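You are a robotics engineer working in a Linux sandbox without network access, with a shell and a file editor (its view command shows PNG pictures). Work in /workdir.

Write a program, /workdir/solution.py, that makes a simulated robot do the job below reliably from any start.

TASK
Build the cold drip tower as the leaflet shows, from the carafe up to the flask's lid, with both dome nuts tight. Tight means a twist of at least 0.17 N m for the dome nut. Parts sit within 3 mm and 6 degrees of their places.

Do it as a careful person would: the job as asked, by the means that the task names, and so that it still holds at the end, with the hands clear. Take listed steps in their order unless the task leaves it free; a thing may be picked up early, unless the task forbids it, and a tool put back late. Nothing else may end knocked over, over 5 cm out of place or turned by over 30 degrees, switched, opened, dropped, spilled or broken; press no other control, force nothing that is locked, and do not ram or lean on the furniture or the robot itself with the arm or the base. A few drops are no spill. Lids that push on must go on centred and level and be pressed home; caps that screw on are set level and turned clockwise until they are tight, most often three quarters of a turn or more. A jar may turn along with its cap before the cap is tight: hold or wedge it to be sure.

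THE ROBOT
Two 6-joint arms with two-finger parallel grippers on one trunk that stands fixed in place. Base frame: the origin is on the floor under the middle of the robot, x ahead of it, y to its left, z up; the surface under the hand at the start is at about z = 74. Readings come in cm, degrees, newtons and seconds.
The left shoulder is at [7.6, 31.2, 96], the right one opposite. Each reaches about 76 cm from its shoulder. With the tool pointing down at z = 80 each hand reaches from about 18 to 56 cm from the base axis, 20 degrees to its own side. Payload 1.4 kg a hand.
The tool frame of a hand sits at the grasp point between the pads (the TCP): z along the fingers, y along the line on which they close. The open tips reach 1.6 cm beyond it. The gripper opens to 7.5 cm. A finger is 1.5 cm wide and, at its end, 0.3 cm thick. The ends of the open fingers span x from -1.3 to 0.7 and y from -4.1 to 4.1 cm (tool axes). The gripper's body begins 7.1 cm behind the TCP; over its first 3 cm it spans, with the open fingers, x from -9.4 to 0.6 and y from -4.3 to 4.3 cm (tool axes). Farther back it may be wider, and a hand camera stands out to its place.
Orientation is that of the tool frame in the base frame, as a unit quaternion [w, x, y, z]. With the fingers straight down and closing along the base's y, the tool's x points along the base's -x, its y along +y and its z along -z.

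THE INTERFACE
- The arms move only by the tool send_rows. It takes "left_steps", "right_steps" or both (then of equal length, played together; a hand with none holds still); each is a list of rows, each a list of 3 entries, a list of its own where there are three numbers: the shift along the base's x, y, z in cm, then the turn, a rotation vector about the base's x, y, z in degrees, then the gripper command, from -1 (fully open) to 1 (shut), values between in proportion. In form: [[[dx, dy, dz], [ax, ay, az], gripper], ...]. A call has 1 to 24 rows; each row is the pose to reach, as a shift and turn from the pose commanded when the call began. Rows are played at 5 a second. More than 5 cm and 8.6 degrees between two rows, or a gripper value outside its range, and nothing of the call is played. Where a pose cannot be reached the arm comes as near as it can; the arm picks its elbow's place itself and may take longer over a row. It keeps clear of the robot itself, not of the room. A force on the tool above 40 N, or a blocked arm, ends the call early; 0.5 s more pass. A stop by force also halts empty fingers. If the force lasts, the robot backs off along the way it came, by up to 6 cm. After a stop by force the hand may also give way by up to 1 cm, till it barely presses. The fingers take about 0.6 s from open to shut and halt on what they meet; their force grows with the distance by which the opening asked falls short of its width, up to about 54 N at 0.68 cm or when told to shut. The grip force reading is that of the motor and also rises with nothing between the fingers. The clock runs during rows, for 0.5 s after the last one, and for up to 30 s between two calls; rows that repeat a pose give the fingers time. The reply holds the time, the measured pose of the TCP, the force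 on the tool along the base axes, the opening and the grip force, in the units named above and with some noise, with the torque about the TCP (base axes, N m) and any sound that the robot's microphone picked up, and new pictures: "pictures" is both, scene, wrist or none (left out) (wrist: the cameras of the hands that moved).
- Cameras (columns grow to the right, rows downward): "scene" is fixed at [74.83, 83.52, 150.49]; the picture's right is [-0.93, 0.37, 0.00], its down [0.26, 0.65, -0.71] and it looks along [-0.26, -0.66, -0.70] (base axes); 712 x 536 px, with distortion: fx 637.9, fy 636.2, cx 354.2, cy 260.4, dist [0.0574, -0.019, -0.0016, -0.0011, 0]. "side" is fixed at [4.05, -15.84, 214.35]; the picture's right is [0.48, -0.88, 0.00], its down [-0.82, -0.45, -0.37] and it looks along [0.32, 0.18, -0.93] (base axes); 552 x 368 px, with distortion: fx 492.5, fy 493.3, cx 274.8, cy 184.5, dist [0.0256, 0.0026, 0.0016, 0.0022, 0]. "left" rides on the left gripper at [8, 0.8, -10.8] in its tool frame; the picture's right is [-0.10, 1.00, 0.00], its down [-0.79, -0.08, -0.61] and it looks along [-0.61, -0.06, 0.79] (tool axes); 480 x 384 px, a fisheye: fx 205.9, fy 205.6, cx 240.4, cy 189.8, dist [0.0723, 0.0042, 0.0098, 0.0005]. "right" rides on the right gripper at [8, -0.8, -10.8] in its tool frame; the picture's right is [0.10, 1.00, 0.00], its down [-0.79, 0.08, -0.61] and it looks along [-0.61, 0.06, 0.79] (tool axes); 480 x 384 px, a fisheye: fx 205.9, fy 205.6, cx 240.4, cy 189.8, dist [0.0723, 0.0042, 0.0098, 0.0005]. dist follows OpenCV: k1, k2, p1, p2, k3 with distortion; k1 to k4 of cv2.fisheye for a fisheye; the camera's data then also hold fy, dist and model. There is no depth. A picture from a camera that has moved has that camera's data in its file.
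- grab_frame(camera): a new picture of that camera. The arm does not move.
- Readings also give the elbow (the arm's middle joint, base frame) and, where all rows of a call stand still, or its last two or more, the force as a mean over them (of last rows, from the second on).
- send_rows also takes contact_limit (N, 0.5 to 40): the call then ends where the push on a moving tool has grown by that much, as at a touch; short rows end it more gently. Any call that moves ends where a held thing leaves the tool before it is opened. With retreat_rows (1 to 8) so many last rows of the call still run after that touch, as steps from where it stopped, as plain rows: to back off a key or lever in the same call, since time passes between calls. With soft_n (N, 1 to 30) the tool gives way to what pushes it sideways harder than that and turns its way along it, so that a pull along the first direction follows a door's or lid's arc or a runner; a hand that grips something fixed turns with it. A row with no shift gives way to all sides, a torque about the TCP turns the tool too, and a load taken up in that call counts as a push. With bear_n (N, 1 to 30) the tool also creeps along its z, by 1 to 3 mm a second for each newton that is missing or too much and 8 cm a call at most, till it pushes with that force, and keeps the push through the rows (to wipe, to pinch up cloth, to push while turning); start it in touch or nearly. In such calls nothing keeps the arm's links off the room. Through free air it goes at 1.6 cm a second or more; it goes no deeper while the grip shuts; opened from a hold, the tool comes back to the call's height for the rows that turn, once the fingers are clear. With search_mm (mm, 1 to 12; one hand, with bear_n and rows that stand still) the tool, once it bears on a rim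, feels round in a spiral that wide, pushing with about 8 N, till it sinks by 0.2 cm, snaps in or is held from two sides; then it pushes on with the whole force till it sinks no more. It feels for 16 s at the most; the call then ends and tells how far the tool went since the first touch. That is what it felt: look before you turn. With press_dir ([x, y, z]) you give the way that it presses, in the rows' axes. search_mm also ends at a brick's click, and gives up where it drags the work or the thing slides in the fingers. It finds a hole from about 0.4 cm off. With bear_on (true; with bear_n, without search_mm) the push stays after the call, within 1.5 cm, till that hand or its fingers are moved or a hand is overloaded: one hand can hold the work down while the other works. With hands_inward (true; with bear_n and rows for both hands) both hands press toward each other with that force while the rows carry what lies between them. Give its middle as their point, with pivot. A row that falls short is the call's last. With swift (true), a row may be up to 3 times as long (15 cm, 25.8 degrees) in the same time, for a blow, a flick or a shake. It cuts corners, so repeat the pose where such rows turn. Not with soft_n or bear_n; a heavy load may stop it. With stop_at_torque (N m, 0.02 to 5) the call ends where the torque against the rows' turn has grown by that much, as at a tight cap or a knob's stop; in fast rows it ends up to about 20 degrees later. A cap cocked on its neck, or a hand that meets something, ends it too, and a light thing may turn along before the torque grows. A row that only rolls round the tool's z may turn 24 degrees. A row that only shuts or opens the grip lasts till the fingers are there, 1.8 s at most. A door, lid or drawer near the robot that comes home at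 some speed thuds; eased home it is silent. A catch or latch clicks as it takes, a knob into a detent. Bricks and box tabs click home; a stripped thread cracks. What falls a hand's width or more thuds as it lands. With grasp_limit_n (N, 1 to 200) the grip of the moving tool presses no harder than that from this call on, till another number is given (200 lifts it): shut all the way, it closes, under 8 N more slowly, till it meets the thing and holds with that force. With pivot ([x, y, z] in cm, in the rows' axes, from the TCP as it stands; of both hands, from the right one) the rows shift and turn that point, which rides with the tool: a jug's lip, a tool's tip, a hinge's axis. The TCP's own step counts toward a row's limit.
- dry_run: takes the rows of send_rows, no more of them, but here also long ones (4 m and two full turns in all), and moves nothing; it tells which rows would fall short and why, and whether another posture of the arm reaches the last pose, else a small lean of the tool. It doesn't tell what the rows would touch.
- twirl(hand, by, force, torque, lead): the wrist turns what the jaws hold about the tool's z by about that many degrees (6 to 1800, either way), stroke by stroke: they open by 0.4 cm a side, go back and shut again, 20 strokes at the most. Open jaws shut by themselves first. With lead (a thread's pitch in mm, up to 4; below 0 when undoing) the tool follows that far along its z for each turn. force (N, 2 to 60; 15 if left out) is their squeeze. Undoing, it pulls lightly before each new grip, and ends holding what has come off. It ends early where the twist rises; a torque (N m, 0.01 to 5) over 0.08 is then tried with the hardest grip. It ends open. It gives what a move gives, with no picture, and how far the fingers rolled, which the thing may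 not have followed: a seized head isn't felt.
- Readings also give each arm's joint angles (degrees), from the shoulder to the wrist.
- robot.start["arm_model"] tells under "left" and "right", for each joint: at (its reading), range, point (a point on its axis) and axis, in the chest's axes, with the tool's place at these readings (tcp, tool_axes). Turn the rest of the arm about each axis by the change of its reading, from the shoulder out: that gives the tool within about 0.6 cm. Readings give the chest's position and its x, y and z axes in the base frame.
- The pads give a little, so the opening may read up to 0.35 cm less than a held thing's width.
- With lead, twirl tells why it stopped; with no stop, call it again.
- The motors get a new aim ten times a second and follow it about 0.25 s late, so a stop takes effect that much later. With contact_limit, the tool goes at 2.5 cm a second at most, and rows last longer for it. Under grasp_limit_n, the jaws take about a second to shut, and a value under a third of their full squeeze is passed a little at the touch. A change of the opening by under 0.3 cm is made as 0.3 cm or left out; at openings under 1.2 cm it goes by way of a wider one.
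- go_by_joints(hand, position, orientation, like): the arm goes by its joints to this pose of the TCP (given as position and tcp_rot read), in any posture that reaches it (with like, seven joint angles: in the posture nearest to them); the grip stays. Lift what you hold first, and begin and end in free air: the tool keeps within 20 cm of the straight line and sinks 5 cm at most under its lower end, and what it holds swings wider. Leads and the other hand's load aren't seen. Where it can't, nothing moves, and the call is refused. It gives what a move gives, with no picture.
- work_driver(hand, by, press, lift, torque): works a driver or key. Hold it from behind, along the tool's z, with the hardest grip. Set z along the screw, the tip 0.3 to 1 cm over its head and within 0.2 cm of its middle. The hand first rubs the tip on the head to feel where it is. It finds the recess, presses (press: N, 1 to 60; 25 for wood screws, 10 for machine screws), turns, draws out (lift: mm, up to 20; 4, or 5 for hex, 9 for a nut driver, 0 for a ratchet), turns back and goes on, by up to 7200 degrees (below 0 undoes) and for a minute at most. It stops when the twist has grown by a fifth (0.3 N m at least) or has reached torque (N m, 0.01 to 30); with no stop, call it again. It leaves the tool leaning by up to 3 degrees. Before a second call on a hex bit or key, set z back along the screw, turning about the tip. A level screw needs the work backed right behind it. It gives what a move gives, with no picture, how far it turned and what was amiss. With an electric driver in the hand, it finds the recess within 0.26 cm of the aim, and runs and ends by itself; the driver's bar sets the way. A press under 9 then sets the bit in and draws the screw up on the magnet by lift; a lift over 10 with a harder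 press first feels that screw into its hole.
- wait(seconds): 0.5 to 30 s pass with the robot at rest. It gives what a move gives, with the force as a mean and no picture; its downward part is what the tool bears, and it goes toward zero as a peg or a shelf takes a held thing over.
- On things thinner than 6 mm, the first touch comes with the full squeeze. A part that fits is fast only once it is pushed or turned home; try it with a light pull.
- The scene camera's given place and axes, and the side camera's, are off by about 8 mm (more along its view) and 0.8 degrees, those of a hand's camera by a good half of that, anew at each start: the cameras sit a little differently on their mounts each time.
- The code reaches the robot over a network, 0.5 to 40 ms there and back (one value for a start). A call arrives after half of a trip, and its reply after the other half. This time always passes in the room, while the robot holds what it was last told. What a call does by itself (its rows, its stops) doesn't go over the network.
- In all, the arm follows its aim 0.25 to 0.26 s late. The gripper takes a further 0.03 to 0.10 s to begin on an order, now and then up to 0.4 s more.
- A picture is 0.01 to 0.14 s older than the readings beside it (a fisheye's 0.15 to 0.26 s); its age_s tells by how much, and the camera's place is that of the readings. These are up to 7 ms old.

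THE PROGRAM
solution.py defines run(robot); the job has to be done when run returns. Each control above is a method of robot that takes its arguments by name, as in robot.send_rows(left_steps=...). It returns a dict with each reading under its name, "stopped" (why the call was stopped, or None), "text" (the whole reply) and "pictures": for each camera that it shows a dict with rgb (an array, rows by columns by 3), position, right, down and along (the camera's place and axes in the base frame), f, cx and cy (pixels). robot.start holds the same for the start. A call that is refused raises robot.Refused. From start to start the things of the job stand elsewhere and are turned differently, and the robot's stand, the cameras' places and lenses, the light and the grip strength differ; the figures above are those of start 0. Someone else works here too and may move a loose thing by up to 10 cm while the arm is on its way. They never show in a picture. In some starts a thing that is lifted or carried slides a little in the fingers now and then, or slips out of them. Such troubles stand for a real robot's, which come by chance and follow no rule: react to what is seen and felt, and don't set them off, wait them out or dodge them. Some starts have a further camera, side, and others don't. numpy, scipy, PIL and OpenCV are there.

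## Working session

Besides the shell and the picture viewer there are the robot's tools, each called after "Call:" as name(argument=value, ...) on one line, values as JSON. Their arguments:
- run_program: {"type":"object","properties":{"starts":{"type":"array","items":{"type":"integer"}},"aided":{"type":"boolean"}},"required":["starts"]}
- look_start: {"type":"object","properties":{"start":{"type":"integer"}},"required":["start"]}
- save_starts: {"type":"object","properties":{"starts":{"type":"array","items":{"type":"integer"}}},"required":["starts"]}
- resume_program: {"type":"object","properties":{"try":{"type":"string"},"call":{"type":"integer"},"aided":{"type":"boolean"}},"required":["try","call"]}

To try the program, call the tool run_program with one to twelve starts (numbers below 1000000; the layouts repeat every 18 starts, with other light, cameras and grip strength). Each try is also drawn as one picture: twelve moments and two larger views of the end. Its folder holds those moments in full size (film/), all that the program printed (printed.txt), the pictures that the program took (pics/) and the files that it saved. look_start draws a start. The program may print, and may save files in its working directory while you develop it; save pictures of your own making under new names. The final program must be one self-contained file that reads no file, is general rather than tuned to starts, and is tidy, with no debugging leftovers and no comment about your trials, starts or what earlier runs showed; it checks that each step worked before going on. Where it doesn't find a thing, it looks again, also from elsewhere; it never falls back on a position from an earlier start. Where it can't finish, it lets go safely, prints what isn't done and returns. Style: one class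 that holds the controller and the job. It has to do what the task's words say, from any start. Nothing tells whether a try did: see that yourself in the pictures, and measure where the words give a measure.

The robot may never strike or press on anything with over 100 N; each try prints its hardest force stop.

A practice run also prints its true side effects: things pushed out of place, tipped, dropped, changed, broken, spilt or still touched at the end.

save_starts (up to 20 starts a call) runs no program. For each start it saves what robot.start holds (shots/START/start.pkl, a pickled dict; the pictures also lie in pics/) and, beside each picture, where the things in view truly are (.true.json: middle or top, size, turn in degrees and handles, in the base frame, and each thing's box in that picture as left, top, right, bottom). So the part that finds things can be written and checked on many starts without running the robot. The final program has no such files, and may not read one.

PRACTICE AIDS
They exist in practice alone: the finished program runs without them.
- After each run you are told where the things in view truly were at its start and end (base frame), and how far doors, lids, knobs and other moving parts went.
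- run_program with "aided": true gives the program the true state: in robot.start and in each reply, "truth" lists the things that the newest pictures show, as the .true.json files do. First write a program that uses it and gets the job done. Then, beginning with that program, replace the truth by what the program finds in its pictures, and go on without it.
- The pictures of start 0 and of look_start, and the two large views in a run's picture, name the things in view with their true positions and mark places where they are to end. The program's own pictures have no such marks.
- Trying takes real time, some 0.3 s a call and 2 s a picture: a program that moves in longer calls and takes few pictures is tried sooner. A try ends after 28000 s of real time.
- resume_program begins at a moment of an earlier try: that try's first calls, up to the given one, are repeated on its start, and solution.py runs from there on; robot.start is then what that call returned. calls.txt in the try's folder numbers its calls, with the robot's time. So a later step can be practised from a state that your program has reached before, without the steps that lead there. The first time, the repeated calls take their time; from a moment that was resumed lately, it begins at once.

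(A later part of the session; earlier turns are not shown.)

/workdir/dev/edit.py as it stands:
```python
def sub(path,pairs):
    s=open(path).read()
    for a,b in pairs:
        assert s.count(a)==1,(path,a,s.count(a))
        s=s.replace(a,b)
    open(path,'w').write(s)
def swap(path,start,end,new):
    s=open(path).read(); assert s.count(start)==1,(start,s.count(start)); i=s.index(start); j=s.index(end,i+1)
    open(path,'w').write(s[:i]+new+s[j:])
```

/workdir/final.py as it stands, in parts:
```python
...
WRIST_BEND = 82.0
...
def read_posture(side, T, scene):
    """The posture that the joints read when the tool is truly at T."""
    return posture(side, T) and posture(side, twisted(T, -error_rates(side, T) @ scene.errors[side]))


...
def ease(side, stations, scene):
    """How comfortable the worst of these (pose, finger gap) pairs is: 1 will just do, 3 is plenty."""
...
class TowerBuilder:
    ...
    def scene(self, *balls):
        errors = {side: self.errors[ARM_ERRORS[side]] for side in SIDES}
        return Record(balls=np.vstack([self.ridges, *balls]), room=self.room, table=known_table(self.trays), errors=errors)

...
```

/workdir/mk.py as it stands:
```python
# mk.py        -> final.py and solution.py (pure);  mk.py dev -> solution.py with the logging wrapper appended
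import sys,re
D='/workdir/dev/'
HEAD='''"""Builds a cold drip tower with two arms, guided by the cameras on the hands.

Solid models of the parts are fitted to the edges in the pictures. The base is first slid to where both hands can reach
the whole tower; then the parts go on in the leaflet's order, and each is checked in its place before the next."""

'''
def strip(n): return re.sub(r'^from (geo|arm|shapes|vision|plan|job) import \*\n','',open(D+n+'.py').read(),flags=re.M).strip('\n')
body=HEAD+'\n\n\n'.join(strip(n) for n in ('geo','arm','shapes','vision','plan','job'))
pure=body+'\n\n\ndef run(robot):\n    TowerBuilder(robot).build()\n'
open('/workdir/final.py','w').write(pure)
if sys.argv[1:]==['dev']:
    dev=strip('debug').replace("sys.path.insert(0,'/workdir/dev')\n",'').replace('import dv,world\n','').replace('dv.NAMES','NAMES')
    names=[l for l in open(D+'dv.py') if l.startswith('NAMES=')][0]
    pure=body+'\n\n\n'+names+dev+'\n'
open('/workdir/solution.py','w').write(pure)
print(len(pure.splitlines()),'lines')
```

```bash
cd /workdir; sed -n 560,960p dev/job.py
```

```text
        return None

    def search(self, spot, view=None):
        """Looks for the missing parts, upright or fallen: round this spot first, then all over the table, and from more than one side."""
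        if view:
            self.take_stock(view, spot, 16, KIT, tumbled=True)
        spots = [spot] + [thing.T[:3, 3] for thing in self.trays + self.tower[:1]]
        for (swerve, leniency), spot in itertools.product(((0, 0), (35, 0.07), (-35, 0.11)), spots):
            if not self.missing(sum(KIT, [])):
                return
            view = self.survey_from(nearer_side(spot), np.append(spot[:2], TABLE), swerve)
            if view:
                self.take_stock(view, spot, 28, KIT, least=FIND_QUALITY - leniency, tumbled=True)
        if self.missing(sum(KIT, [])):
            raise RuntimeError('cannot find: ' + ', '.join(self.missing(sum(KIT, []))))

    def watch(self, side, poses, spot, radius):
        """Posts the other hand where its camera sees a spot from the side, while this one works at these poses."""
        watcher, worker = OTHER[side], Record(T=poses[0], shape=hand_shape(side, round(self.gap(side), 1)))
        fixed = [thing for thing in self.things if not thing.holder]
        scene = self.scene(balls_of(fixed), *[arm_balls(side, T, OPEN) for T in poses + [self.tool(side)]])
        first = unit(spot - apply(poses[0], self.mount[side][:3, 3]))

        def merit(T):
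            eye = apply(T, self.mount[watcher][:3, 3])
            ray = unit(spot - eye)
            return norm(np.cross(ray, first)) * 22 / max(norm(spot - eye), 22) * (0.7 + 0.3 * min(-ray[2] / 0.3, 1))

        def openness(T):
            camera = T @ self.mount[watcher]
            across = unit(np.cross(spot - camera[:3, 3], UP))
            points = np.array([spot + radius * a * across + b * UP for a in (-1.1, 1.1) for b in (-0.5, 0.5, 1.5)])
            own = Record(T=T, shape=hand_shape(watcher, round(self.gap(watcher), 1)))
            framed = unit(points - camera[:3, 3]) @ camera[:3, 2] > 0.72
            return 0.2 + 0.8 * np.mean(framed & ~hidden(camera[:3, 3], points, fixed + [worker, own]))

        here = self.tool(watcher)
        posts = [(1.3 * merit(here) * openness(here), here) if self.clear_of(watcher, here, scene) else (0, None)]
        candidates = [self.viewpoint(watcher, spot, *how)
                      for how in itertools.product(range(-75, 76, 15), (8, 20, 32), (21, 25, 30, 36), (-25, 0, 25))]
        for value, T in sorted(((merit(T), T) for T in candidates), key=lambda pair: -pair[0]):
            if value > max(worth for worth, _ in posts) and self.clear_of(watcher, T, scene):
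                posts.append((value * openness(T), T))
        for _, T in sorted(posts, key=lambda pair: -pair[0])[:3]:
            if T is here or T is not None and self.go(watcher, T, None, ROUTE_GAP):
                return
        self.make_way(side, poses)

    # ------------------------------------------------------------ picking up

    def close_on(self, side, thing, how, grasp):
        """Comes down on a thing from the standoff, by what the camera shows, and takes it."""
        self.loosen(thing, spread_for(thing, 0.15, 0, 0, 1))
        thing.doubted = True
        if not self.look(side, thing).seen[0]:
            raise RuntimeError(f'the {thing.name} is not where it was')
        self.settle(side, standoff(thing, thing.T @ grasp), 0.3, 0.3 if thing.holder else 1.0)
        self.approach(side, 0.8 * thing.T @ grasp + 0.2 * standoff(thing, thing.T @ grasp), stride=1.2)
        if self.look(side, thing).seen[0] is False:
            raise RuntimeError(f'the {thing.name} has moved')
        self.settle(side, thing.T @ grasp, 0.15, 0.12)
        self.touched.add(thing.name)
        self.set_fingers(side, how.width + 1.5 if how.inside else 0, grasp_limit_n=how.squeeze)
        if how is HANDLING['shelf'] and self.gap(side) > DEEP_GAP:
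            self.set_fingers(side, how.opened)
            self.approach(side, shifted(self.tool(side), -0.35 * thing.T[:3, 2]))
            self.set_fingers(side, how.width + 1.5)
        self.drive({side: [self.command[side]] * 2})
        if abs(self.gap(side) - how.width) > (1.4 if thing.name == 'seal' else 0.8):
            self.set_fingers(side, how.opened)
            raise RuntimeError(f'the fingers missed the {thing.name}')
        thing.how, thing.width = how, self.gap(side)
        self.hand_over(thing, side)
        self.loosen(thing, spread_for(thing, 0.2, 0.15, 2.5) if thing.shape.round else spread_for(thing, 0.3, 0.25, 5, 3))

    def pick(self, plan):
        side, thing, how, grasp = plan.side, plan.thing, plan.how, plan.grasp
        self.make_way(side, [thing.T @ grasp, raised(thing.T @ grasp, 8)])
        self.travel(side, standoff(thing, thing.T @ grasp), how.opened)
        self.close_on(side, thing, how, grasp)
        thing.lay, thing.passes = thing.T, 0
        self.glide(side, [raised(self.tool(side), 4.5)], 1.5)
        seen = self.look(side, thing).seen[0]
        risen = thing.T[2, 3] - thing.lay[2, 3] if thing.shape.round and not how.depth else 4.5
        if seen is False or seen is None and not thing.shape.round or risen < 2.5 or not self.holding(side):
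            self.glide(side, [raised(self.tool(side), np.clip(0.2 - risen, -4.3, 0))], 1.5)
            self.let_go(side, thing)
            raise RuntimeError(f'the {thing.name} is not in the hand as it should be')
        thing.doubted = False

    def pass_over(self, thing, meeting):
        """Holds a part up to the other hand, which takes it in the way that its step calls for."""
        giver, taker, held, how = thing.holder, OTHER[thing.holder], thing.how, HANDLING[thing.name]
        thing.passes += 1
        self.make_way(giver, [meeting.place @ inverse(thing.grip)])
        self.travel(giver, meeting.place @ inverse(thing.grip))
        waiting = parting(standoff(thing, thing.T @ meeting.grasp))
        if not any(self.go(taker, waiting, how.opened, needed) for needed in (ROUTE_GAP, TIGHT_GAP)):
            raise RuntimeError(f'the {taker} hand finds no way to the {thing.name}')
        for side in SIDES:
            self.loosen_arm(side, 3 * WANDER)
        try:
            self.inspect(giver, thing)
            self.glide(taker, [standoff(thing, thing.T @ meeting.grasp)], 1.5)
            self.close_on(taker, thing, how, meeting.grasp)
        finally:
            if thing.holder == giver and pose_distance(self.tool(taker), thing.T @ meeting.grasp) < 9:
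                above = standoff(thing, thing.T @ meeting.grasp)
                self.glide(taker, [above, parting(above)], 1.5)
        self.open_fingers(giver, held.released)
        self.glide(giver, [parting(self.tool(giver))], 1.5)
        thing.doubted, thing.passes = self.look(taker, thing).seen[0] is False, 0

    def holding(self, side):
        """Whether the fingers still stand as they did on what they took."""
        thing = self.held(side)
        if thing.how.inside:
            return self.gap(side) < thing.how.width + 1.1
        return abs(self.gap(side) - thing.width) < (1.0 if thing.name == 'seal' else 0.6)

    def spares(self, name):
        return [thing for thing in self.things if thing.name == name and not thing.holder and not among(thing, self.tower)]

    def spots(self, thing):
        return spots_for(thing, [other for other in self.things if other is not thing], self.trays, self.holders)

    def plan_roundabout(self, thing, options, sides, step, to_beat):
        """The better of setting a part down on the way and of passing it to the other hand, if either beats this comfort."""
        scene = self.obstacles(None, thing)
        plans = [plan_relay(options, self.spots(thing), sides, step, scene)]
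        cornered = max(plans[0].worst, to_beat) < 0.3 and thing.shape.round
        awkward = [option for option in options if option.how.depth or option.how is SHELF_END or cornered]
        if awkward and (plans[0].worst < 0.7 or awkward[0].how.depth) and not (thing.holder and thing.passes > 1):
            plans.append(plan_pass(awkward[:16], sides, step, scene))
        best = max(plans, key=lambda plan: plan.worst + 0.3 * (plan is not plans[0] and thing.shape.round))
        return best if best.worst > max(to_beat, 0) else None

    def plan_from_table(self, step):
        """The best way to take a part for this step: straight to its place, or else in a roundabout way."""
        spare = [(thing, self.obstacles(None, thing)) for thing in self.spares(step.name)]
        sides = sides_for(step, spare[0][1])
        plan = max((plan_transfer(grasps_on(thing, [HANDLING[step.name]] * (not fallen(thing)), sides, scene), step, scene)
                    for thing, scene in spare), key=lambda plan: plan.score)
        for cramped, (thing, scene) in itertools.product((False, True), spare):
            if plan.worst < (0.1 if cramped else 0.7):
                options = grasps_on(thing, makeshifts(thing, cramped), SIDES, self.obstacles(None) if fallen(thing) else scene)
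                plan = self.plan_roundabout(thing, options, sides, step, plan.worst + 0.15) or plan
        return plan

    def plan_from_hand(self, thing, step):
        """The same for a part that is held, as it now sits in the fingers."""
        side, scene = thing.holder, self.obstacles(None, thing)
        sides, proper = sides_for(step, scene), thing.how is HANDLING[step.name]
        shaky = thing.how.depth or thing.name == 'shelf' and self.gap(side) > DEEP_GAP + 0.25
        option = Record(thing=thing, how=thing.how, side=side, grasp=inverse(thing.grip), picking=3.0, dislike=0.0)
        plan = plan_transfer([option] * (side in sides), step, scene)
        if shaky or plan.worst < (0.2 if proper else 0.7):
            plan = self.plan_roundabout(thing, [option], sides, step, 0 if shaky else plan.worst + 0.15) or plan
        return plan

    def rake(self):
        """Draws a shelf that lies too far off onto the ribs. False if there is none that can be drawn."""
        for shelf in self.spares('shelf'):
            rake = plan_rake(shelf, self.trays[1], self.obstacles(None, shelf))
            if rake:
                grasp = inverse(shelf.T) @ rake.T
                self.make_way(rake.side, [rake.T, shifted(rake.T, rake.pull)])
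                self.travel(rake.side, raised(rake.T, 3.5), 0)
                shelf.doubted = True
                if self.look(rake.side, shelf).seen[0]:
                    self.settle(rake.side, shelf.T @ grasp, 0.4, 0.2)
                    self.approach(rake.side, shifted(shelf.T @ grasp, rake.pull), stride=0.6)
                    self.glide(rake.side, [shifted(self.tool(rake.side), 3.5 * UP - unit(rake.pull))], 1.5)
                    shelf.T = shifted(shelf.T, rake.pull - unit(rake.pull))
                self.find_again(shelf)
                return True
        return False

    def fetch(self, step):
        """Gets the part for a step into a hand that can finish the step, and gives it."""
        for _ in range(9):
            for thing in self.spares(step.name):
                self.ground(thing)
            thing = self.held('left') or self.held('right')
            if thing:
                self.draw_out(thing, step)
            plan = self.plan_from_hand(thing, step) if thing else self.plan_from_table(step)
            if plan.worst < 0.35 and not thing and step.name == 'shelf' and self.rake():
                continue
            if plan.worst <= 0 and not thing:
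                break
            if plan.worst <= 0:
                self.put_down(thing)
            elif not thing:
                self.pick(plan)
            elif plan.aside:
                self.stand(thing, plan.aside)
            elif plan.meeting:
                self.pass_over(thing, plan.meeting)
            else:
                return thing
        for thing in self.spares(step.name):
            thing.doubted = True
        raise RuntimeError(f'no hand can take the {step.name} to its place')

    def bring(self, thing, step):
        """Carries a held part to above the place of a step. Gives the tool's poses from there down to the place and away."""
        side = thing.holder
        score, T = seat_pose(side, thing, thing.how, thing.grip, step, self.obstacles(None, thing))
        if score < 0:
            raise RuntimeError(f'the {thing.name} cannot be brought to its place')
        poses = [hovering(step, T, height) for height in (step.entry, step.entry + 3, 0)] + leaving(thing, thing.how, T)
        self.make_way(side, poses)
        self.travel(side, hovering(step, T, step.entry + 2), stop_outside=True)
        return poses

    def put_down(self, thing):
        """Gets rid of a held part that can't be brought to its place: upright on the handiest spot, or else as and where it lay."""
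        side, scene = thing.holder, self.obstacles(None, thing)
        steps = steps_aside(thing.name, self.spots(thing)[:30], (0, 12, -12, 24, -24))
        scores = [min(seat_pose(side, thing, thing.how, thing.grip, step, scene)[0], 1) for step in steps]
        if max(scores, default=-1) >= 0:
            return self.stand(thing, steps[np.argmax(scores)])
        self.make_way(side, [thing.lay @ inverse(thing.grip)])
        self.travel(side, raised(thing.lay @ inverse(thing.grip), 4.5))
        self.look(side, thing)
        self.approach(side, thing.lay @ inverse(thing.grip), stride=0.6)
        self.let_go(side, thing)
        self.forget(thing)
        self.refuted.append(thing)
        raise RuntimeError(f'the {thing.name} has to be taken in another way')

    def stand(self, thing, step):
        """Stands a held part on a free spot."""
        side = thing.holder
        self.bring(thing, step)
        for height in (3.5, 1.0, 0.4, -0.15):
            self.look(side, thing)
            self.check_grip(side, thing, step)
            self.approach(side, self.above(thing, step, height), stride=0.5 if height < 1 else 1.0)
        self.let_go(side, thing)
        thing.T = twisted(thing.T, self.misfit(thing, step.support.T))
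        self.loosen(thing, spread_for(thing, 0.5, 0.2, 3, 4))
        thing.doubted = not self.look(side, thing).seen[0]

    # ------------------------------------------------------------ putting in place

    def misfit(self, thing, place):
        """The twist, about the thing's origin, that takes it to a place."""
        twist = twist_between(thing.T, place)
        twist[3:] = swing(thing.T[:3, 2], place[:3, 2])
        if not thing.shape.round:
            twist[5] = wrap(heading(place[:3, 0]) - heading(thing.T[:3, 0]), 180)
        return twist

    def height(self, thing, step):
        return thing.T[2, 3] - place_of(step)[2, 3]

    def above(self, thing, step, height):
        """The tool's pose that has a held thing so high over its place."""
        return hovering(step, twisted(thing.T, self.misfit(thing, place_of(step))) @ inverse(thing.grip), height)

    def check_grip(self, side, thing, step):
        """Makes sure that a thing is still held, and in a way in which it can be put in its place."""
        if not self.holding(side):
            raise RuntimeError(f'the {thing.name} has left the fingers')
        stations = [(self.above(thing, step, height), self.gap(side)) for height in (step.entry + 2, step.entry, step.short)]
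        if ease(side, stations, self.obstacles(None, thing)) < -0.3 or norm(twist_between(self.tool(side), stations[0][0])[3:]) > 16:
            raise RuntimeError(f'the {thing.name} has turned in the fingers')

    def inspect(self, side, thing, *supports):
        """Looks at a thing, and at what it goes on, with both cameras."""
        if thing.holder and not self.holding(side):
            raise RuntimeError(f'the {thing.name} has left the fingers')
        seen = list(zip(*(self.look(camera, *supports, thing).seen for camera in (side, OTHER[side]))))
        for one, results in zip((*supports, thing), seen):
            if False in results and True not in results:
                one.doubted = True
                raise RuntimeError(f'the {one.name} is not to be seen where it should be')

    def seat(self, side, thing, step):
        poses = self.bring(thing, step)
        self.watch(side, poses, place_of(step)[:3, 3] + step.entry * UP, thing.shape.radius if thing.shape.round else 7)
        self.loosen(thing, spread_for(thing, 0.15, 0.15, 2, 1.5))
        self.inspect(side, thing, step.support)
        for _ in range(3):
            self.line_up(side, thing, step)
            lead = self.lag(side)
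            if self.sink(side, thing, step, lead):
                if thing.how.press:
                    self.press(side, self.tool(side), thing.how.press, lead)
                self.approach(side, self.tool(side), lead)
                if within(thing, step.support):
                    self.settle(side, shifted(self.above(thing, step, 0), self.toward_axis(step) / 2), 0.08, 0.3)
                return
        raise RuntimeError(f'the {thing.name} does not go in')

    def toward_axis(self, step):
        """The shift, within a seat's play, that makes up for what stands off the tower's axis below it."""
        return np.clip((tower_at(self.tower[0].T, len(self.tower) + 1)[-1].T - place_of(step))[:3, 3] * [1, 1, 0], -0.15, 0.15)

    def draw_out(self, thing, step):
        """Lifts a held part straight out of the seat, or off the rods, if it is in or on them."""
        *aside, depth = self.misfit(thing, place_of(step))[:3]
        if norm(aside) < 2 and -1 < -depth < step.entry + 0.5:
            self.glide(thing.holder, [raised(self.tool(thing.holder), step.entry + 2 + depth)], 1.5)

    def line_up(self, side, thing, step):
        """Comes down on the mouth of the seat in short legs, each of which makes up for what the cameras show."""
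        self.draw_out(thing, step)
        self.check_grip(side, thing, step)
        self.glide(side, [self.above(thing, step, step.entry + height) for height in (2.2, 1.5)], 2.2)
        self.inspect(side, thing, step.support)
        for height in (0.7, 0.5, 0.4, 0.35):
            self.check_grip(side, thing, step)
            self.approach(side, self.above(thing, step, step.entry + height))
            self.inspect(side, thing, step.support)
            miss = twist_between(thing.T, self.above(thing, step, step.entry + height) @ thing.grip)
            if norm(miss[:2]) < 0.1 and norm(miss[3:]) < 1.5 and height - miss[2] < 0.9:
                break

    def sink(self, side, thing, step, lead):
        """Lets a thing down into its seat, and once within it toward the tower's axis. False if it sticks on the way."""
        height, stalls = self.height(thing, step), 0
        while stalls < 3:
            if stalls:
                self.wiggle(side, self.above(thing, step, height), lead, 1.5 + 1.5 * stalls, 0.1 + 0.15 * stalls)
            else:
                entered = height < step.entry - 0.3
                goal = max(height - 4 if entered else step.entry - 0.7, step.short - 0.7, -0.3)
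                self.approach(side, shifted(self.above(thing, step, goal), entered * self.toward_axis(step)), lead, 0.5)
            self.loosen(thing, spread_of(0.08, 0.1, 1.5))
            self.inspect(side, thing, step.support)
            before, height = height, self.height(thing, step)
            if height < step.short + 0.15 or stalls and height < step.short + np.clip(0.4 * (step.entry - step.short), 0.25, 0.6):
                return True
            stalls = 0 if before - height > 0.3 else stalls + 1
        return False

    def press(self, side, T, force, lead):
        """Bears down at a true pose with this force, or with what the joints' range allows, and eases off again."""
        ramp = [twisted(leaning_on(side, self.aim(side, T), -newtons * UP), lead * [1, 1, 0, 1, 1, 1])
                for newtons in np.linspace(0, force, 2 + int(force / 2))]
        ramp = list(itertools.takewhile(lambda A: posture(side, A) and posture(side, A).margin > 1, ramp))
        self.play({side: steps_through([self.command[side]] + ramp + ramp[-1:] * 3 + ramp[::-2], 2.0, 4)})

    def press_home(self, side, seal, step):
        """Presses the seal home with the fingertips: first across its middle, then on the side that stays high."""
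        force, leeway = 13.0, step.leeway / 2
        for _ in range(8):
            before, slope = self.height(seal, step), (step.support.T[:3, 2] - seal.T[:3, 2]) * [1, 1, 0]
            lean = np.degrees(norm(slope))
            if before < leeway and lean < 3.5:
                return
            offset, gap = (1.7 * unit(slope), 0.0) if lean > 4 or lean > 2 and before < 0.6 else (np.zeros(3), 3.0)
            point = apply(seal.T, seal.shape.height * UP + offset @ seal.T[:3, :3])
            comfort, T = pressing_pose(side, point, gap, force, self.obstacles(None, seal))
            if comfort < 0:
                break
            self.watch(side, [T, raised(T, 3), leaning_on(side, T, -force * UP)], point, seal.shape.radius)
            self.travel(side, raised(T, 1.5), gap)
            self.inspect(side, seal, step.support)
            self.settle(side, raised(T, 0.5), 0.12, 0.3)
            lead = self.lag(side)
            self.press(side, raised(T, -before / 2), force, lead)
            self.approach(side, raised(T, 2.0), lead)
            seal.T = twisted(seal.T, self.misfit(seal, place_of(step)) / 2)
            self.loosen(seal, spread_of(0.1, 0.1 + before / 2, 5))
            self.inspect(side, seal, step.support)
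            leeway = step.leeway if force == HARDEST_PRESS else leeway
            force = min(force + (2 if before - self.height(seal, step) > 0.5 else 5), HARDEST_PRESS)
        raise RuntimeError('the seal does not go home')

    def swing_round(self, side, nut, step, tilt, azimuth, push, **options):
        """Swings the hand round a nut to this azimuth, bearing down with this force, once the fingers have opened or shut."""
        for _ in range(2):
            begin = azimuth_of(self.tool(side)), 180 - lean_of(self.tool(side))
            goals = swing_poses(side, raised(place_of(step), self.height(nut, step)), begin, (azimuth, tilt))
            rows = [reachable(side, twisted(self.aim(side, raised(T, SAG)), give(side, T, -push * UP)), self.spare) for T in goals]
            cut = self.play({side: [self.command[side]] + rows + rows[-1:]}, swift=True, **options)
            if push and self.gap(side) < nut.how.width - 0.7:
                raise RuntimeError('the fingers have slid off the nut')
            if not cut or 'force' in cut or 'blocked' in cut:
                break
        if cut:
            raise RuntimeError(cut)

    def centre_on(self, side, nut, step, stroke):
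        """Sets the open fingers round a nut for a stroke; after a large correction it looks once more."""
        for _ in range(3):
            for thing, seen in zip((step.support, nut), self.look(side, step.support, nut).seen):
                if seen is False:
                    thing.doubted = True
                    raise RuntimeError(f'the {thing.name} is not to be seen where it should be')
            goal = turning_pose(raised(place_of(step), self.height(nut, step)), stroke.first, stroke.tilt)
            miss = norm(goal[:3, 3] - self.tool(side)[:3, 3])
            self.settle(side, goal, 0.2, 0.2)
            if miss < 0.6:
                return

    def screw(self, side, nut, step):
```

```bash
cd /workdir; sed -n 960,1340p dev/job.py; sed -n 1315p solution.py
```

```text
    def screw(self, side, nut, step):
        """Turns a nut down stroke by stroke, until it has twice taken more than the twist that is asked for, and lets it go.

        On a tight nut the fingers slip from ridge to ridge of the knurl, so the twist is read at uneven stops."""
        scene, place = self.obstacles(None, nut), place_of(step)
        stroke = widest_stroke(side, place, scene)
        self.make_way(side, [turning_pose(place, a, stroke.tilt) for a in np.linspace(stroke.first, stroke.last, 7)])
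        begin, tilt = azimuth_of(self.tool(side)), 180 - lean_of(self.tool(side))
        end, twists, idle = min([begin] + free_swing(side, place, tilt, np.arange(begin, stroke.last, -5), scene)), [], []
        self.hand_over(nut, None)
        try:
            for _ in range(5400 // max(stroke.span, 60)):
                begin, low = azimuth_of(self.tool(side)), self.height(nut, step) < 0.25
                self.fingers[side] = 1.0
                for azimuth in [*np.arange(begin - self.random.uniform(12, 38), end + 8 if low else begin, -38), end]:
                    self.swing_round(side, nut, step, tilt, azimuth, 1.5, grasp_limit_n=200 if low else nut.how.squeeze)
                    (twists if low else idle).append(self.reply[side + '_torque'][2])
                    if sorted([0, 0] + twists)[-2] - np.median(idle or [0.05]) > NUT_TORQUE + 0.05:
                        return
                self.fingers[side], tilt, end = 1 - 2 * nut.how.opened / OPEN, stroke.tilt, stroke.last
                self.swing_round(side, nut, step, tilt, stroke.first, 0)
                self.loosen(nut, spread_of(0.03, 0.06, 0.5))
                self.centre_on(side, nut, step, stroke)
            raise RuntimeError('the nut does not get tight')
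        finally:
            self.fingers[side] = 1 - 2 * nut.how.released / OPEN
            self.swing_round(side, nut, step, tilt, np.clip(azimuth_of(self.tool(side)), *np.percentile([stroke.first, end], [30, 70])), 0)

    def open_fingers(self, side, gap):
        for _ in range(3):
            if abs(self.gap(side) - gap) > 0.4:
                self.set_fingers(side, gap)

    def let_go(self, side, thing):
        self.hand_over(thing, None)
        self.open_fingers(side, thing.how.released)
        self.glide(side, leaving(thing, thing.how, self.tool(side)), 2.0)

    def check_seat(self, side, thing, step):
        """Looks at a thing that has been let go, to see that it is over its place."""
        thing.T = twisted(thing.T, self.misfit(thing, raised(place_of(step), step.short * (thing.name == 'seal'))) / 2)
        window = spread_for(thing, 0.12, 0.15 + abs(self.height(thing, step)) / 2, 1.5, 1)
        self.loosen(thing, window)
        seen = [self.sight(self.look(camera, step.support, without=thing), thing, window) for camera in (side, OTHER[side])]
        miss = self.misfit(thing, place_of(step))
        thing.doubted = True not in seen and not within(thing, step.support)
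        if thing.doubted or norm(miss[:2]) > step.slack or norm(miss[3:]) > step.skew:
            raise RuntimeError(f'the {thing.name} does not sit in its place')

    def in_seat(self, step):
        """The part that stands in the seat of this step, if one does."""
        for thing in self.things:
            miss = self.misfit(thing, place_of(step))
            unfinished = step.short + 0.4 if thing.name in ('nut', 'seal') else step.leeway
            if thing.name == step.name and not thing.holder and norm(miss[:2]) < step.slack and -unfinished <= miss[2] < 0.6:
                return thing if norm(miss[3:]) < step.skew else None
        return None

    def add_part(self, step):
        """Does one step of the leaflet, or what is left of it."""
        thing = self.in_seat(step)
        if thing is None:
            thing = self.fetch(step)
            side = thing.holder
            self.seat(side, thing, step)
        else:
            side = min(sides_for(step, self.obstacles(None, thing)), key=lambda side: norm(self.tool(side)[:3, 3] - thing.T[:3, 3]))
        if thing.name == 'nut':
            if not thing.holder:
                self.reach_nut(side, thing, step)
            self.screw(side, thing, step)
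        if thing.holder or thing.name == 'nut':
            self.let_go(side, thing)
            self.check_seat(side, thing, step)
        if thing.name == 'seal':
            self.press_home(side, thing, step)
        if self.height(thing, step) > step.leeway:
            thing.doubted = True
            raise RuntimeError(f'the {thing.name} is not down in its place')
        self.tower.append(thing)

    def reach_nut(self, side, nut, step):
        """Brings the open fingers round a nut that sits on its rod."""
        stroke = widest_stroke(side, place_of(step), self.obstacles(None, nut))
        T = turning_pose(nut.T, stroke.first, stroke.tilt)
        nut.how = HANDLING['nut']
        self.make_way(side, [T, raised(T, 4)])
        self.travel(side, raised(T, 3.5), nut.how.opened)
        self.centre_on(side, nut, step, stroke)

    # ------------------------------------------------------------ setting things right

    def spy(self, thing):
        """Goes to see if a thing is about where it should be; up on the tower, from several sides. Gives the answer and the view."""
        spot, side = middle_of(thing), nearer_side(thing.T[:3, 3])
        window = spread_for(thing, 0.8, 0.8, 10, 5) if aloft(thing) or thing.name == 'shelf' else spread_for(thing, 0.6, 0.3, 6)
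        for side, swerve in ((side, 0), (OTHER[side], 0), (side, 35))[:3 if aloft(thing) else 1]:
            self.loosen(thing, window)
            view = self.survey_from(side, spot, swerve, TOWER_VIEW if aloft(thing) else CLOSE_UP, thing)
            if view and self.sight(view, thing, window) and thing.share > SURE_SHARE:
                return True, view
        return False, view

    def find_again(self, thing):
        """Looks for a thing that may have moved or turned over: where it was, in its seat, round there, then all over the table."""
        spot, step = middle_of(thing), next_step(self.tower)
        seen, view = self.spy(thing)
        was, miss = thing.T, self.misfit(thing, place_of(step))
        if not seen and thing.name == step.name and norm(miss[:2]) < 5 and norm(miss[:3]) > 0.8:
            thing.T = raised(twisted(was, miss), step.short / 2)
            seen, view = self.spy(thing)
            thing.T = thing.T if seen else was
        self.forget(thing)
        if seen and thing.name in TUMBLES and not aloft(thing):
            options = self.candidates(view, thing.name, middle_of(thing), 2.5, True)
            seen = not options or options[0].quality < FIND_QUALITY or options[0].thing.T[:3, 2] @ thing.T[:3, 2] > 0.85
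            seen = seen and not overlap(thing, self.tower[0])
        if seen:
            self.things.append(thing)
            thing.doubted = False
        else:
            self.refuted.append(thing)
            self.search(spot, view)

    def fit_tower(self, view, T, window):
        """Lays the outline of the tower's frame on a picture, beginning with the base at T."""
        others = [thing for thing in self.blockers(None) if not among(thing, self.tower)]

        def outline_at(T):
            built = tower_at(T, len(self.tower))
            return joined([carried(inverse(T) @ thing.T, seen_outline(view, thing, others + [t for t in built if t is not thing], 4.5))
                           for thing in built if thing.name in (*FRAME, 'spacer')])

        return fit(view, T, window + self.camera_doubt(view, T[:3, 3]), outline_at)

    def find_tower(self):
        """Finds the base anew, with all that is built on it."""
        base = self.tower[0]
        for swerve, side in itertools.product((0, 30, -30), SIDES):
            view = self.survey_from(side, base.T[:3, 3], swerve, varied(OVERVIEW, height=32))
            if view is None:
                continue
            known, self.things = self.things, [thing for thing in self.things if not among(thing, self.tower)]
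            starts, self.things = [option.thing.T for option in self.candidates(view, 'base', base.T[:3, 3], 15, False)[:3]], known
            starts = [twisted(base.T, self.misfit(base, T)) for T in starts]
            starts += [shifted(base.T, [x, y, 0]) for x, y in itertools.product((0, -3, 3), repeat=2)] * (len(self.tower) > 1)
            fits = [self.fit_tower(view, T, spread_of(1.2, 0.1, 0.3, 9)) for T in starts]
            best = max(filter(None, fits), key=lambda fit: fit.share * fit.tint, default=None)
            best = best and self.fit_tower(view, best.T, spread_of(0.3, 0.1, 0.3, 2))
            if best and best.share > SURE_SHARE:
                site = pose(yaw(heading(best.T[:3, 0])), [*best.T[:2, 3], TABLE])
                for thing, part in zip(self.tower, tower_at(site, len(self.tower))):
                    thing.T, thing.doubted = part.T, False
                    self.loosen(thing, spread_for(thing, 0.1, 0.1, 1, 1) * (thing is not base))
                self.loosen_tower(0.5, 1.5)
                self.sight(view, base)
                return self.take_along(next_step(self.tower))
        raise RuntimeError('cannot find the base')

    def take_along(self, step):
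        """Expects a part that was left on its way into the seat to have moved with the tower."""
        for thing in filter(aloft, self.spares(step.name)):
            miss = self.misfit(thing, raised(place_of(step), self.height(thing, step)))
            thing.T, thing.doubted = twisted(thing.T, miss * (norm(miss[:2]) < 5)), True

    def lose(self, side, thing):
        """Frees a thing that has slid or fallen out of the fingers, and expects it right below them."""
        self.hand_over(thing, None)
        self.set_fingers(side, thing.how.opened)
        step = next_step(self.tower)
        floor = place_of(step)[2, 3] if norm(self.misfit(thing, place_of(step))[:2]) < 1.5 else self.floor_under(thing.name, thing.T[:3, 3])
        thing.T[2, 3], thing.doubted = min(floor, thing.T[2, 3]), True

    def recover(self):
        """Lets go of what is not properly held, and finds again what has left its known place."""
        for side in SIDES:
            thing = self.held(side)
            if thing and not self.holding(side):
                self.lose(side, thing)
            elif thing and thing.doubted:
                self.loosen(thing, SLIP)
                thing.doubted = not self.look(side, thing).seen[0]
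        if any(thing.doubted for thing in self.tower if thing.name in FRAME):
            self.find_tower()
        self.search(self.tower[0].T[:3, 3])
        for _ in range(10):
            doubted = [thing for thing in self.things if thing.doubted and not thing.holder and not among(thing, self.tower)]
            if doubted:
                self.find_again(doubted[0])

    def persist(self, task, *arguments):
        """Does a task; after each trouble it takes stock and goes at it again."""
        for _ in range(7):
            try:
                self.recover()
                return task(*arguments)
            except (RuntimeError, self.robot.Refused) as trouble:
                print('Setback:', trouble)
                last = trouble
        raise RuntimeError(last)

    # ------------------------------------------------------------ bringing the base within reach

    def move_base(self):
        """Slides the base by its rods to where the hands can reach all of the tower. False if it is best left where it stands."""
        base = self.tower[0]
        choice = choose_site(base, [thing for thing in self.things if thing is not base], self.trays, self.scene)
        if choice is None:
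            return False
        site, holds = choice
        self.make_way('left', [backed(rod_pose('left', base.T, holds['left']), distance) for distance in (0, 5)])
        for side in SIDES:
            self.travel(side, backed(rod_pose(side, base.T, holds[side]), 4), ROD_OPENING)
        for distance, side in itertools.product((1.0, 0.0), SIDES):
            if self.look(side, base).seen[0] is False:
                base.doubted = True
                raise RuntimeError('the base is not where it was')
            self.settle(side, backed(rod_pose(side, base.T, holds[side]), distance), 0.2, 0.5)
        try:
            self.set_both_fingers(0, grasp_limit_n=200)
            if not all(0.3 < self.gap(side) < 1.9 for side in SIDES):
                raise RuntimeError('the fingers missed the rods')
            self.slide(base, site, holds)
        finally:
            base.doubted = True
            self.set_both_fingers(ROD_OPENING)
            self.drive({side: eased_steps([T, raised(backed(T, 4), 1)], 2.0) for side, T in self.command.items()})
        return True

    def set_both_fingers(self, gap, **options):
        self.fingers = dict.fromkeys(SIDES, 1 - 2 * gap / OPEN)
        self.drive({side: [self.command[side]] * 3 for side in SIDES}, **options)

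    def slide(self, base, site, holds):
        """Takes much of the base's weight with both hands, slides it to the site, and lets it down without strain."""
        leads = {side: self.lag(side) for side in SIDES}

        def move(stages):
            cut = self.play({side: [twisted(lifting(side, self.aim(side, rod_pose(side, T, holds[side])), share * self.lift), leads[side])
                                    for T, share in stages + stages[-1:]] for side in SIDES})
            rods = [np.array([T[:3, 3] * [1, 1, 0] for T in poses])
                    for poses in zip(*((rod_pose(side, base.T, holds[side]), self.tool(side)) for side in SIDES))]
            (middle, span), (new_middle, new_span) = ((pair.mean(0), pair[0] - pair[1]) for pair in rods)
            base.T = shifted(about(middle, swing(span, new_span)) @ base.T, new_middle - middle)
            if cut:
                self.lift *= 0.85
                raise RuntimeError(cut)

        move([(base.T, share) for share in (0.25, 0.5, 0.75, 1)])
        move([(T, 1) for T in steps_between(base.T, site, 0.6, 2.5)])
        move([(T, 1) for T in steps_between(site, twisted(site, np.clip(twist_between(base.T, site), -SLIDE_LEAD, SLIDE_LEAD)), 0.5, 2)])
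        move([(base.T, share) for share in (1, 0.7, 0.4, 0)])

    # ------------------------------------------------------------ the whole job

    def calibrate(self, view):
        self.cast[view.side] = table_chroma(view)
        view.tone[..., 1:] -= self.cast[view.side]
        self.mount[view.side] = fit_mount(view, self.mount[view.side], self.gap(view.side))
        view.eye = self.tool(view.side) @ self.mount[view.side]

    def survey(self):
        """Finds the base and the trays from above the rods, then the parts on each tray."""
        self.drive({side: eased_steps([T, pose(tool_axes(0, 25), [*T[:2, 3], 106])], 4.0) for side, T in self.command.items()})
        for count, (x, y, azimuth, tilt) in enumerate(LOOKOUTS):
            goals = {side: pose(tool_axes(azimuth * sign, tilt), [x, 5 + y * sign, 106]) for side, sign in OUTWARD.items()}
            self.drive({side: eased_steps([self.command[side], T], 4.0) + [T] for side, T in goals.items()})
            for side in SIDES:
                view = self.view(side)
                if count == 0:
                    self.calibrate(view)
                for thing in self.things:
                    self.sight(view, thing)
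                if self.missing(['base']):
                    self.find(view, ['base'], np.array([50, 6]), 26)
                if not any(tray.T[1, 3] * OUTWARD[side] > 0 for tray in self.trays):
                    self.find(view, ['tray'], np.array([48, 5 + 30 * OUTWARD[side]]), 24, TRAY_QUALITY)
            if self.things and len(self.trays) == 2:
                break
        else:
            raise RuntimeError('cannot find the base and the two trays')
        self.tower = self.things[:1]
        self.trays.sort(key=lambda tray: -tray.T[1, 3])
        self.arrange([])
        for swerve, (k, side) in itertools.product((0, 25), enumerate(SIDES)):
            view = self.survey_from(side, self.trays[k].T[:3, 3], swerve * OUTWARD[side])
            if view and not swerve:
                self.find_tray(view, k)
            if view:
                self.take_stock(view, self.trays[k].T[:3, 3] + [3, 0, 0], 22, LAID_OUT[side])
                self.sight(view, self.trays[k])
        self.search(self.trays[1].T[:3, 3] + [12, 0, 0])
        self.holders = [(thing.name, thing.T) for thing in self.things if thing.name in HOLDERS and not fallen(thing)]
        self.arrange(self.things)

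    def find_tray(self, view, k):
        """Finds a tray anew from above. The shelves hide the right one's far rim, so the spacers on its pegs tell its pose best."""
        centre = self.trays[k].T[:3, 3]
        options = self.candidates(view, 'spacer', centre, 22, False) if k else []
        spacers = [option.thing for option in options if option.quality > FIND_QUALITY]
        self.loosen(self.trays[k], spread_of(1, 0, 0, 2))
        if not self.arrange(spacers):
            self.find(view, ['tray'], centre, 13, TRAY_QUALITY)
            if len(self.trays) > 2:
                self.trays[k] = self.trays.pop()
            self.arrange([])

    def arrange(self, things):
        """Works out where the leaflet, the wall and the ridges are. True if two spacers among these things show the right tray's pose."""
        feet = [thing.T[:3, 3] * [1, 1, 0] for thing in things if thing.name == 'spacer']
        pairs = [(a, b) for a, b in itertools.permutations(feet, 2) if abs(norm(b - a) - PEG_SPAN) < 0.8 and abs(heading(b - a) - 90) < 15]
        for a, b in pairs[:1]:
            self.trays[1].T = pose(yaw(heading(b - a)), (a + b) / 2 + TABLE * UP) @ pose(None, [0, PEG_ROW, 0])
        self.room, self.ridges = room_round(self.trays[1]), ridges_of(self.trays, self.holders)
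        return bool(pairs)

    def review(self):
        """Looks the finished tower over with each hand, and tells what is amiss."""
        middle = middle_of(self.tower[2])
        seen = [self.look(side, *self.tower).seen for side in SIDES if self.survey_from(side, middle, -25 * OUTWARD[side], SIDE_VIEW)]
        faults = [f'the {thing.name} has left its place' for thing, *results in zip(self.tower, *seen)
                  if False in results and True not in results]
        return faults + ['a part was heard to break'] * ('crash' in self.sounds)

    def free_hand(self, side):
        thing = self.held(side)
        if thing and not self.holding(side):
            self.lose(side, thing)
        elif thing:
            self.draw_out(thing, next_step(self.tower))
            self.put_down(thing)

    def withdraw(self):
        """Stands down whatever is still held, and takes both hands well away from the tower."""
        for task, side in itertools.product((self.free_hand, lambda side: self.rest(side, self.obstacles(side))), SIDES):
            try:
                task(side)
            except (RuntimeError, self.robot.Refused) as trouble:
                print(f'Withdrawing the {side} hand:', trouble)

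    def build(self):
        try:
            self.survey()
            for _ in range(3 * (len(self.tower) == 1)):
                if not self.persist(self.move_base):
                    break
            while len(self.tower) <= len(LEAFLET):
                self.persist(self.add_part, next_step(self.tower))
            faults = self.review()
            print('All steps are done, but ' + ' and '.join(faults) + '.' if faults else 'The tower is built.')
        except (RuntimeError, self.robot.Refused) as trouble:
            print(f'Stopped: {trouble}. Not done:', ', '.join(name for name, *_ in LEAFLET[max(len(self.tower) - 1, 0):]))
        self.withdraw()
        return ease(side, stations, scene) > 1.3 and read_posture(side, stations[1][0], scene).angles[3] + scene.errors[side][3] < WRIST_BEND
```

```bash
cd /workdir; grep -n "def free_swing" -A16 dev/plan.py
```

```text
524:def free_swing(side, place, tilt, azimuths, scene):
525-    """Those of these azimuths, from the first on, through which the hand can swing round a nut.
526-
527-    The wrist keeps well short of its stop, which it meets the sooner the farther it is bent beyond its reading."""
528-    def free(azimuth):
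529-        stations = [(raised(turning_pose(place, azimuth, tilt), height), HANDLING['nut'].opened) for height in (0.3, 0.9)]
530-        return ease(side, stations, scene) > 1.3 and read_posture(side, stations[1][0], scene).angles[3] + scene.errors[side][3] < WRIST_BEND
531-
532-    return list(itertools.takewhile(free, azimuths))
533-
534-
535-def widest_stroke(side, place, scene):
536-    """The tilt at which the hand can swing farthest round a nut, and the azimuths at which that swing begins and ends."""
537-    bearing, strokes = heading(place[:3, 3] - SHOULDERS[side]), [Record(tilt=36, first=0, last=0, span=0)]
538-    for tilt, bias in itertools.product((36, 44, 52, 28), (0, 30, -30)):
539-        ends = [free_swing(side, place, tilt, bearing + np.arange(bias, sign * 71, sign * 5), scene) for sign in (1, -1)]
540-        strokes += [Record(tilt=tilt, first=ends[0][-1], last=ends[1][-1], span=int(ends[0][-1] - ends[1][-1]))] if ends[0] else []
```

```bash
cd /workdir/dev; python3 - <<'E'
from edit import sub
sub('plan.py',[("""        return ease(side, stations, scene) > 1.3 and read_posture(side, stations[1][0], scene).angles[3] + scene.errors[side][3] < WRIST_BEND
""","""        roomy = ease(side, stations, scene) > 1.3
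        return roomy and read_posture(side, stations[1][0], scene).angles[3] + scene.errors[side][3] < WRIST_BEND
""")])
E
cd ..; python3 mk.py; awk 'length>140' solution.py | wc -l; cmp solution.py final.py && cp final.py dev/final_068.py; python3 -c "import solution"; tail -8 solution.py; grep -n "#" solution.py | grep -v -- "# ----" | head -40
```

```text
2766 lines
0
            print('All steps are done, but ' + ' and '.join(faults) + '.' if faults else 'The tower is built.')
        except (RuntimeError, self.robot.Refused) as trouble:
            print(f'Stopped: {trouble}. Not done:', ', '.join(name for name, *_ in LEAFLET[max(len(self.tower) - 1, 0):]))
        self.withdraw()


def run(robot):
    TowerBuilder(robot).build()
142:JOINT_STIFFNESS = np.array([1.4, 1.4, 1.4, 0.17, 0.17, 0.17])  # N m per degree
234:# Each material's chroma (log red/green, log blue/green, against the table's), its spread, and its range of log brightness.
344:# The pegs and cups on the trays that keep some parts upright.
347:# The tilts at which a part may come to lie when it falls.
792:# The room that each solid of a hand (tips, shanks, roots, body, camera), the arm and a held thing need for close work.
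1006:# How wide a fallen part is where it can be taken, and at which of its heights that is.
1010:# Fingers that spread in a shelf's hole hold it firmly only while they are so deep in it that their gap stays under this.
1013:# The leaflet: each part, what it sits on, on which rod, and how high.
1463:# Each arm's errors: six joint offsets, a constant twist, and a twist that wanders as the arm moves.
1471:# The loose parts on each tray; those that look alike are told apart together.
1477:# Where both hands look from at first: ahead, aside, turned outward, leaned.
1480:# How steeply and from how far a camera looks down on a spot, and how high its hand keeps over the table.
1486:# Where a hand waits: ahead, aside, up, turned outward, leaned.
```

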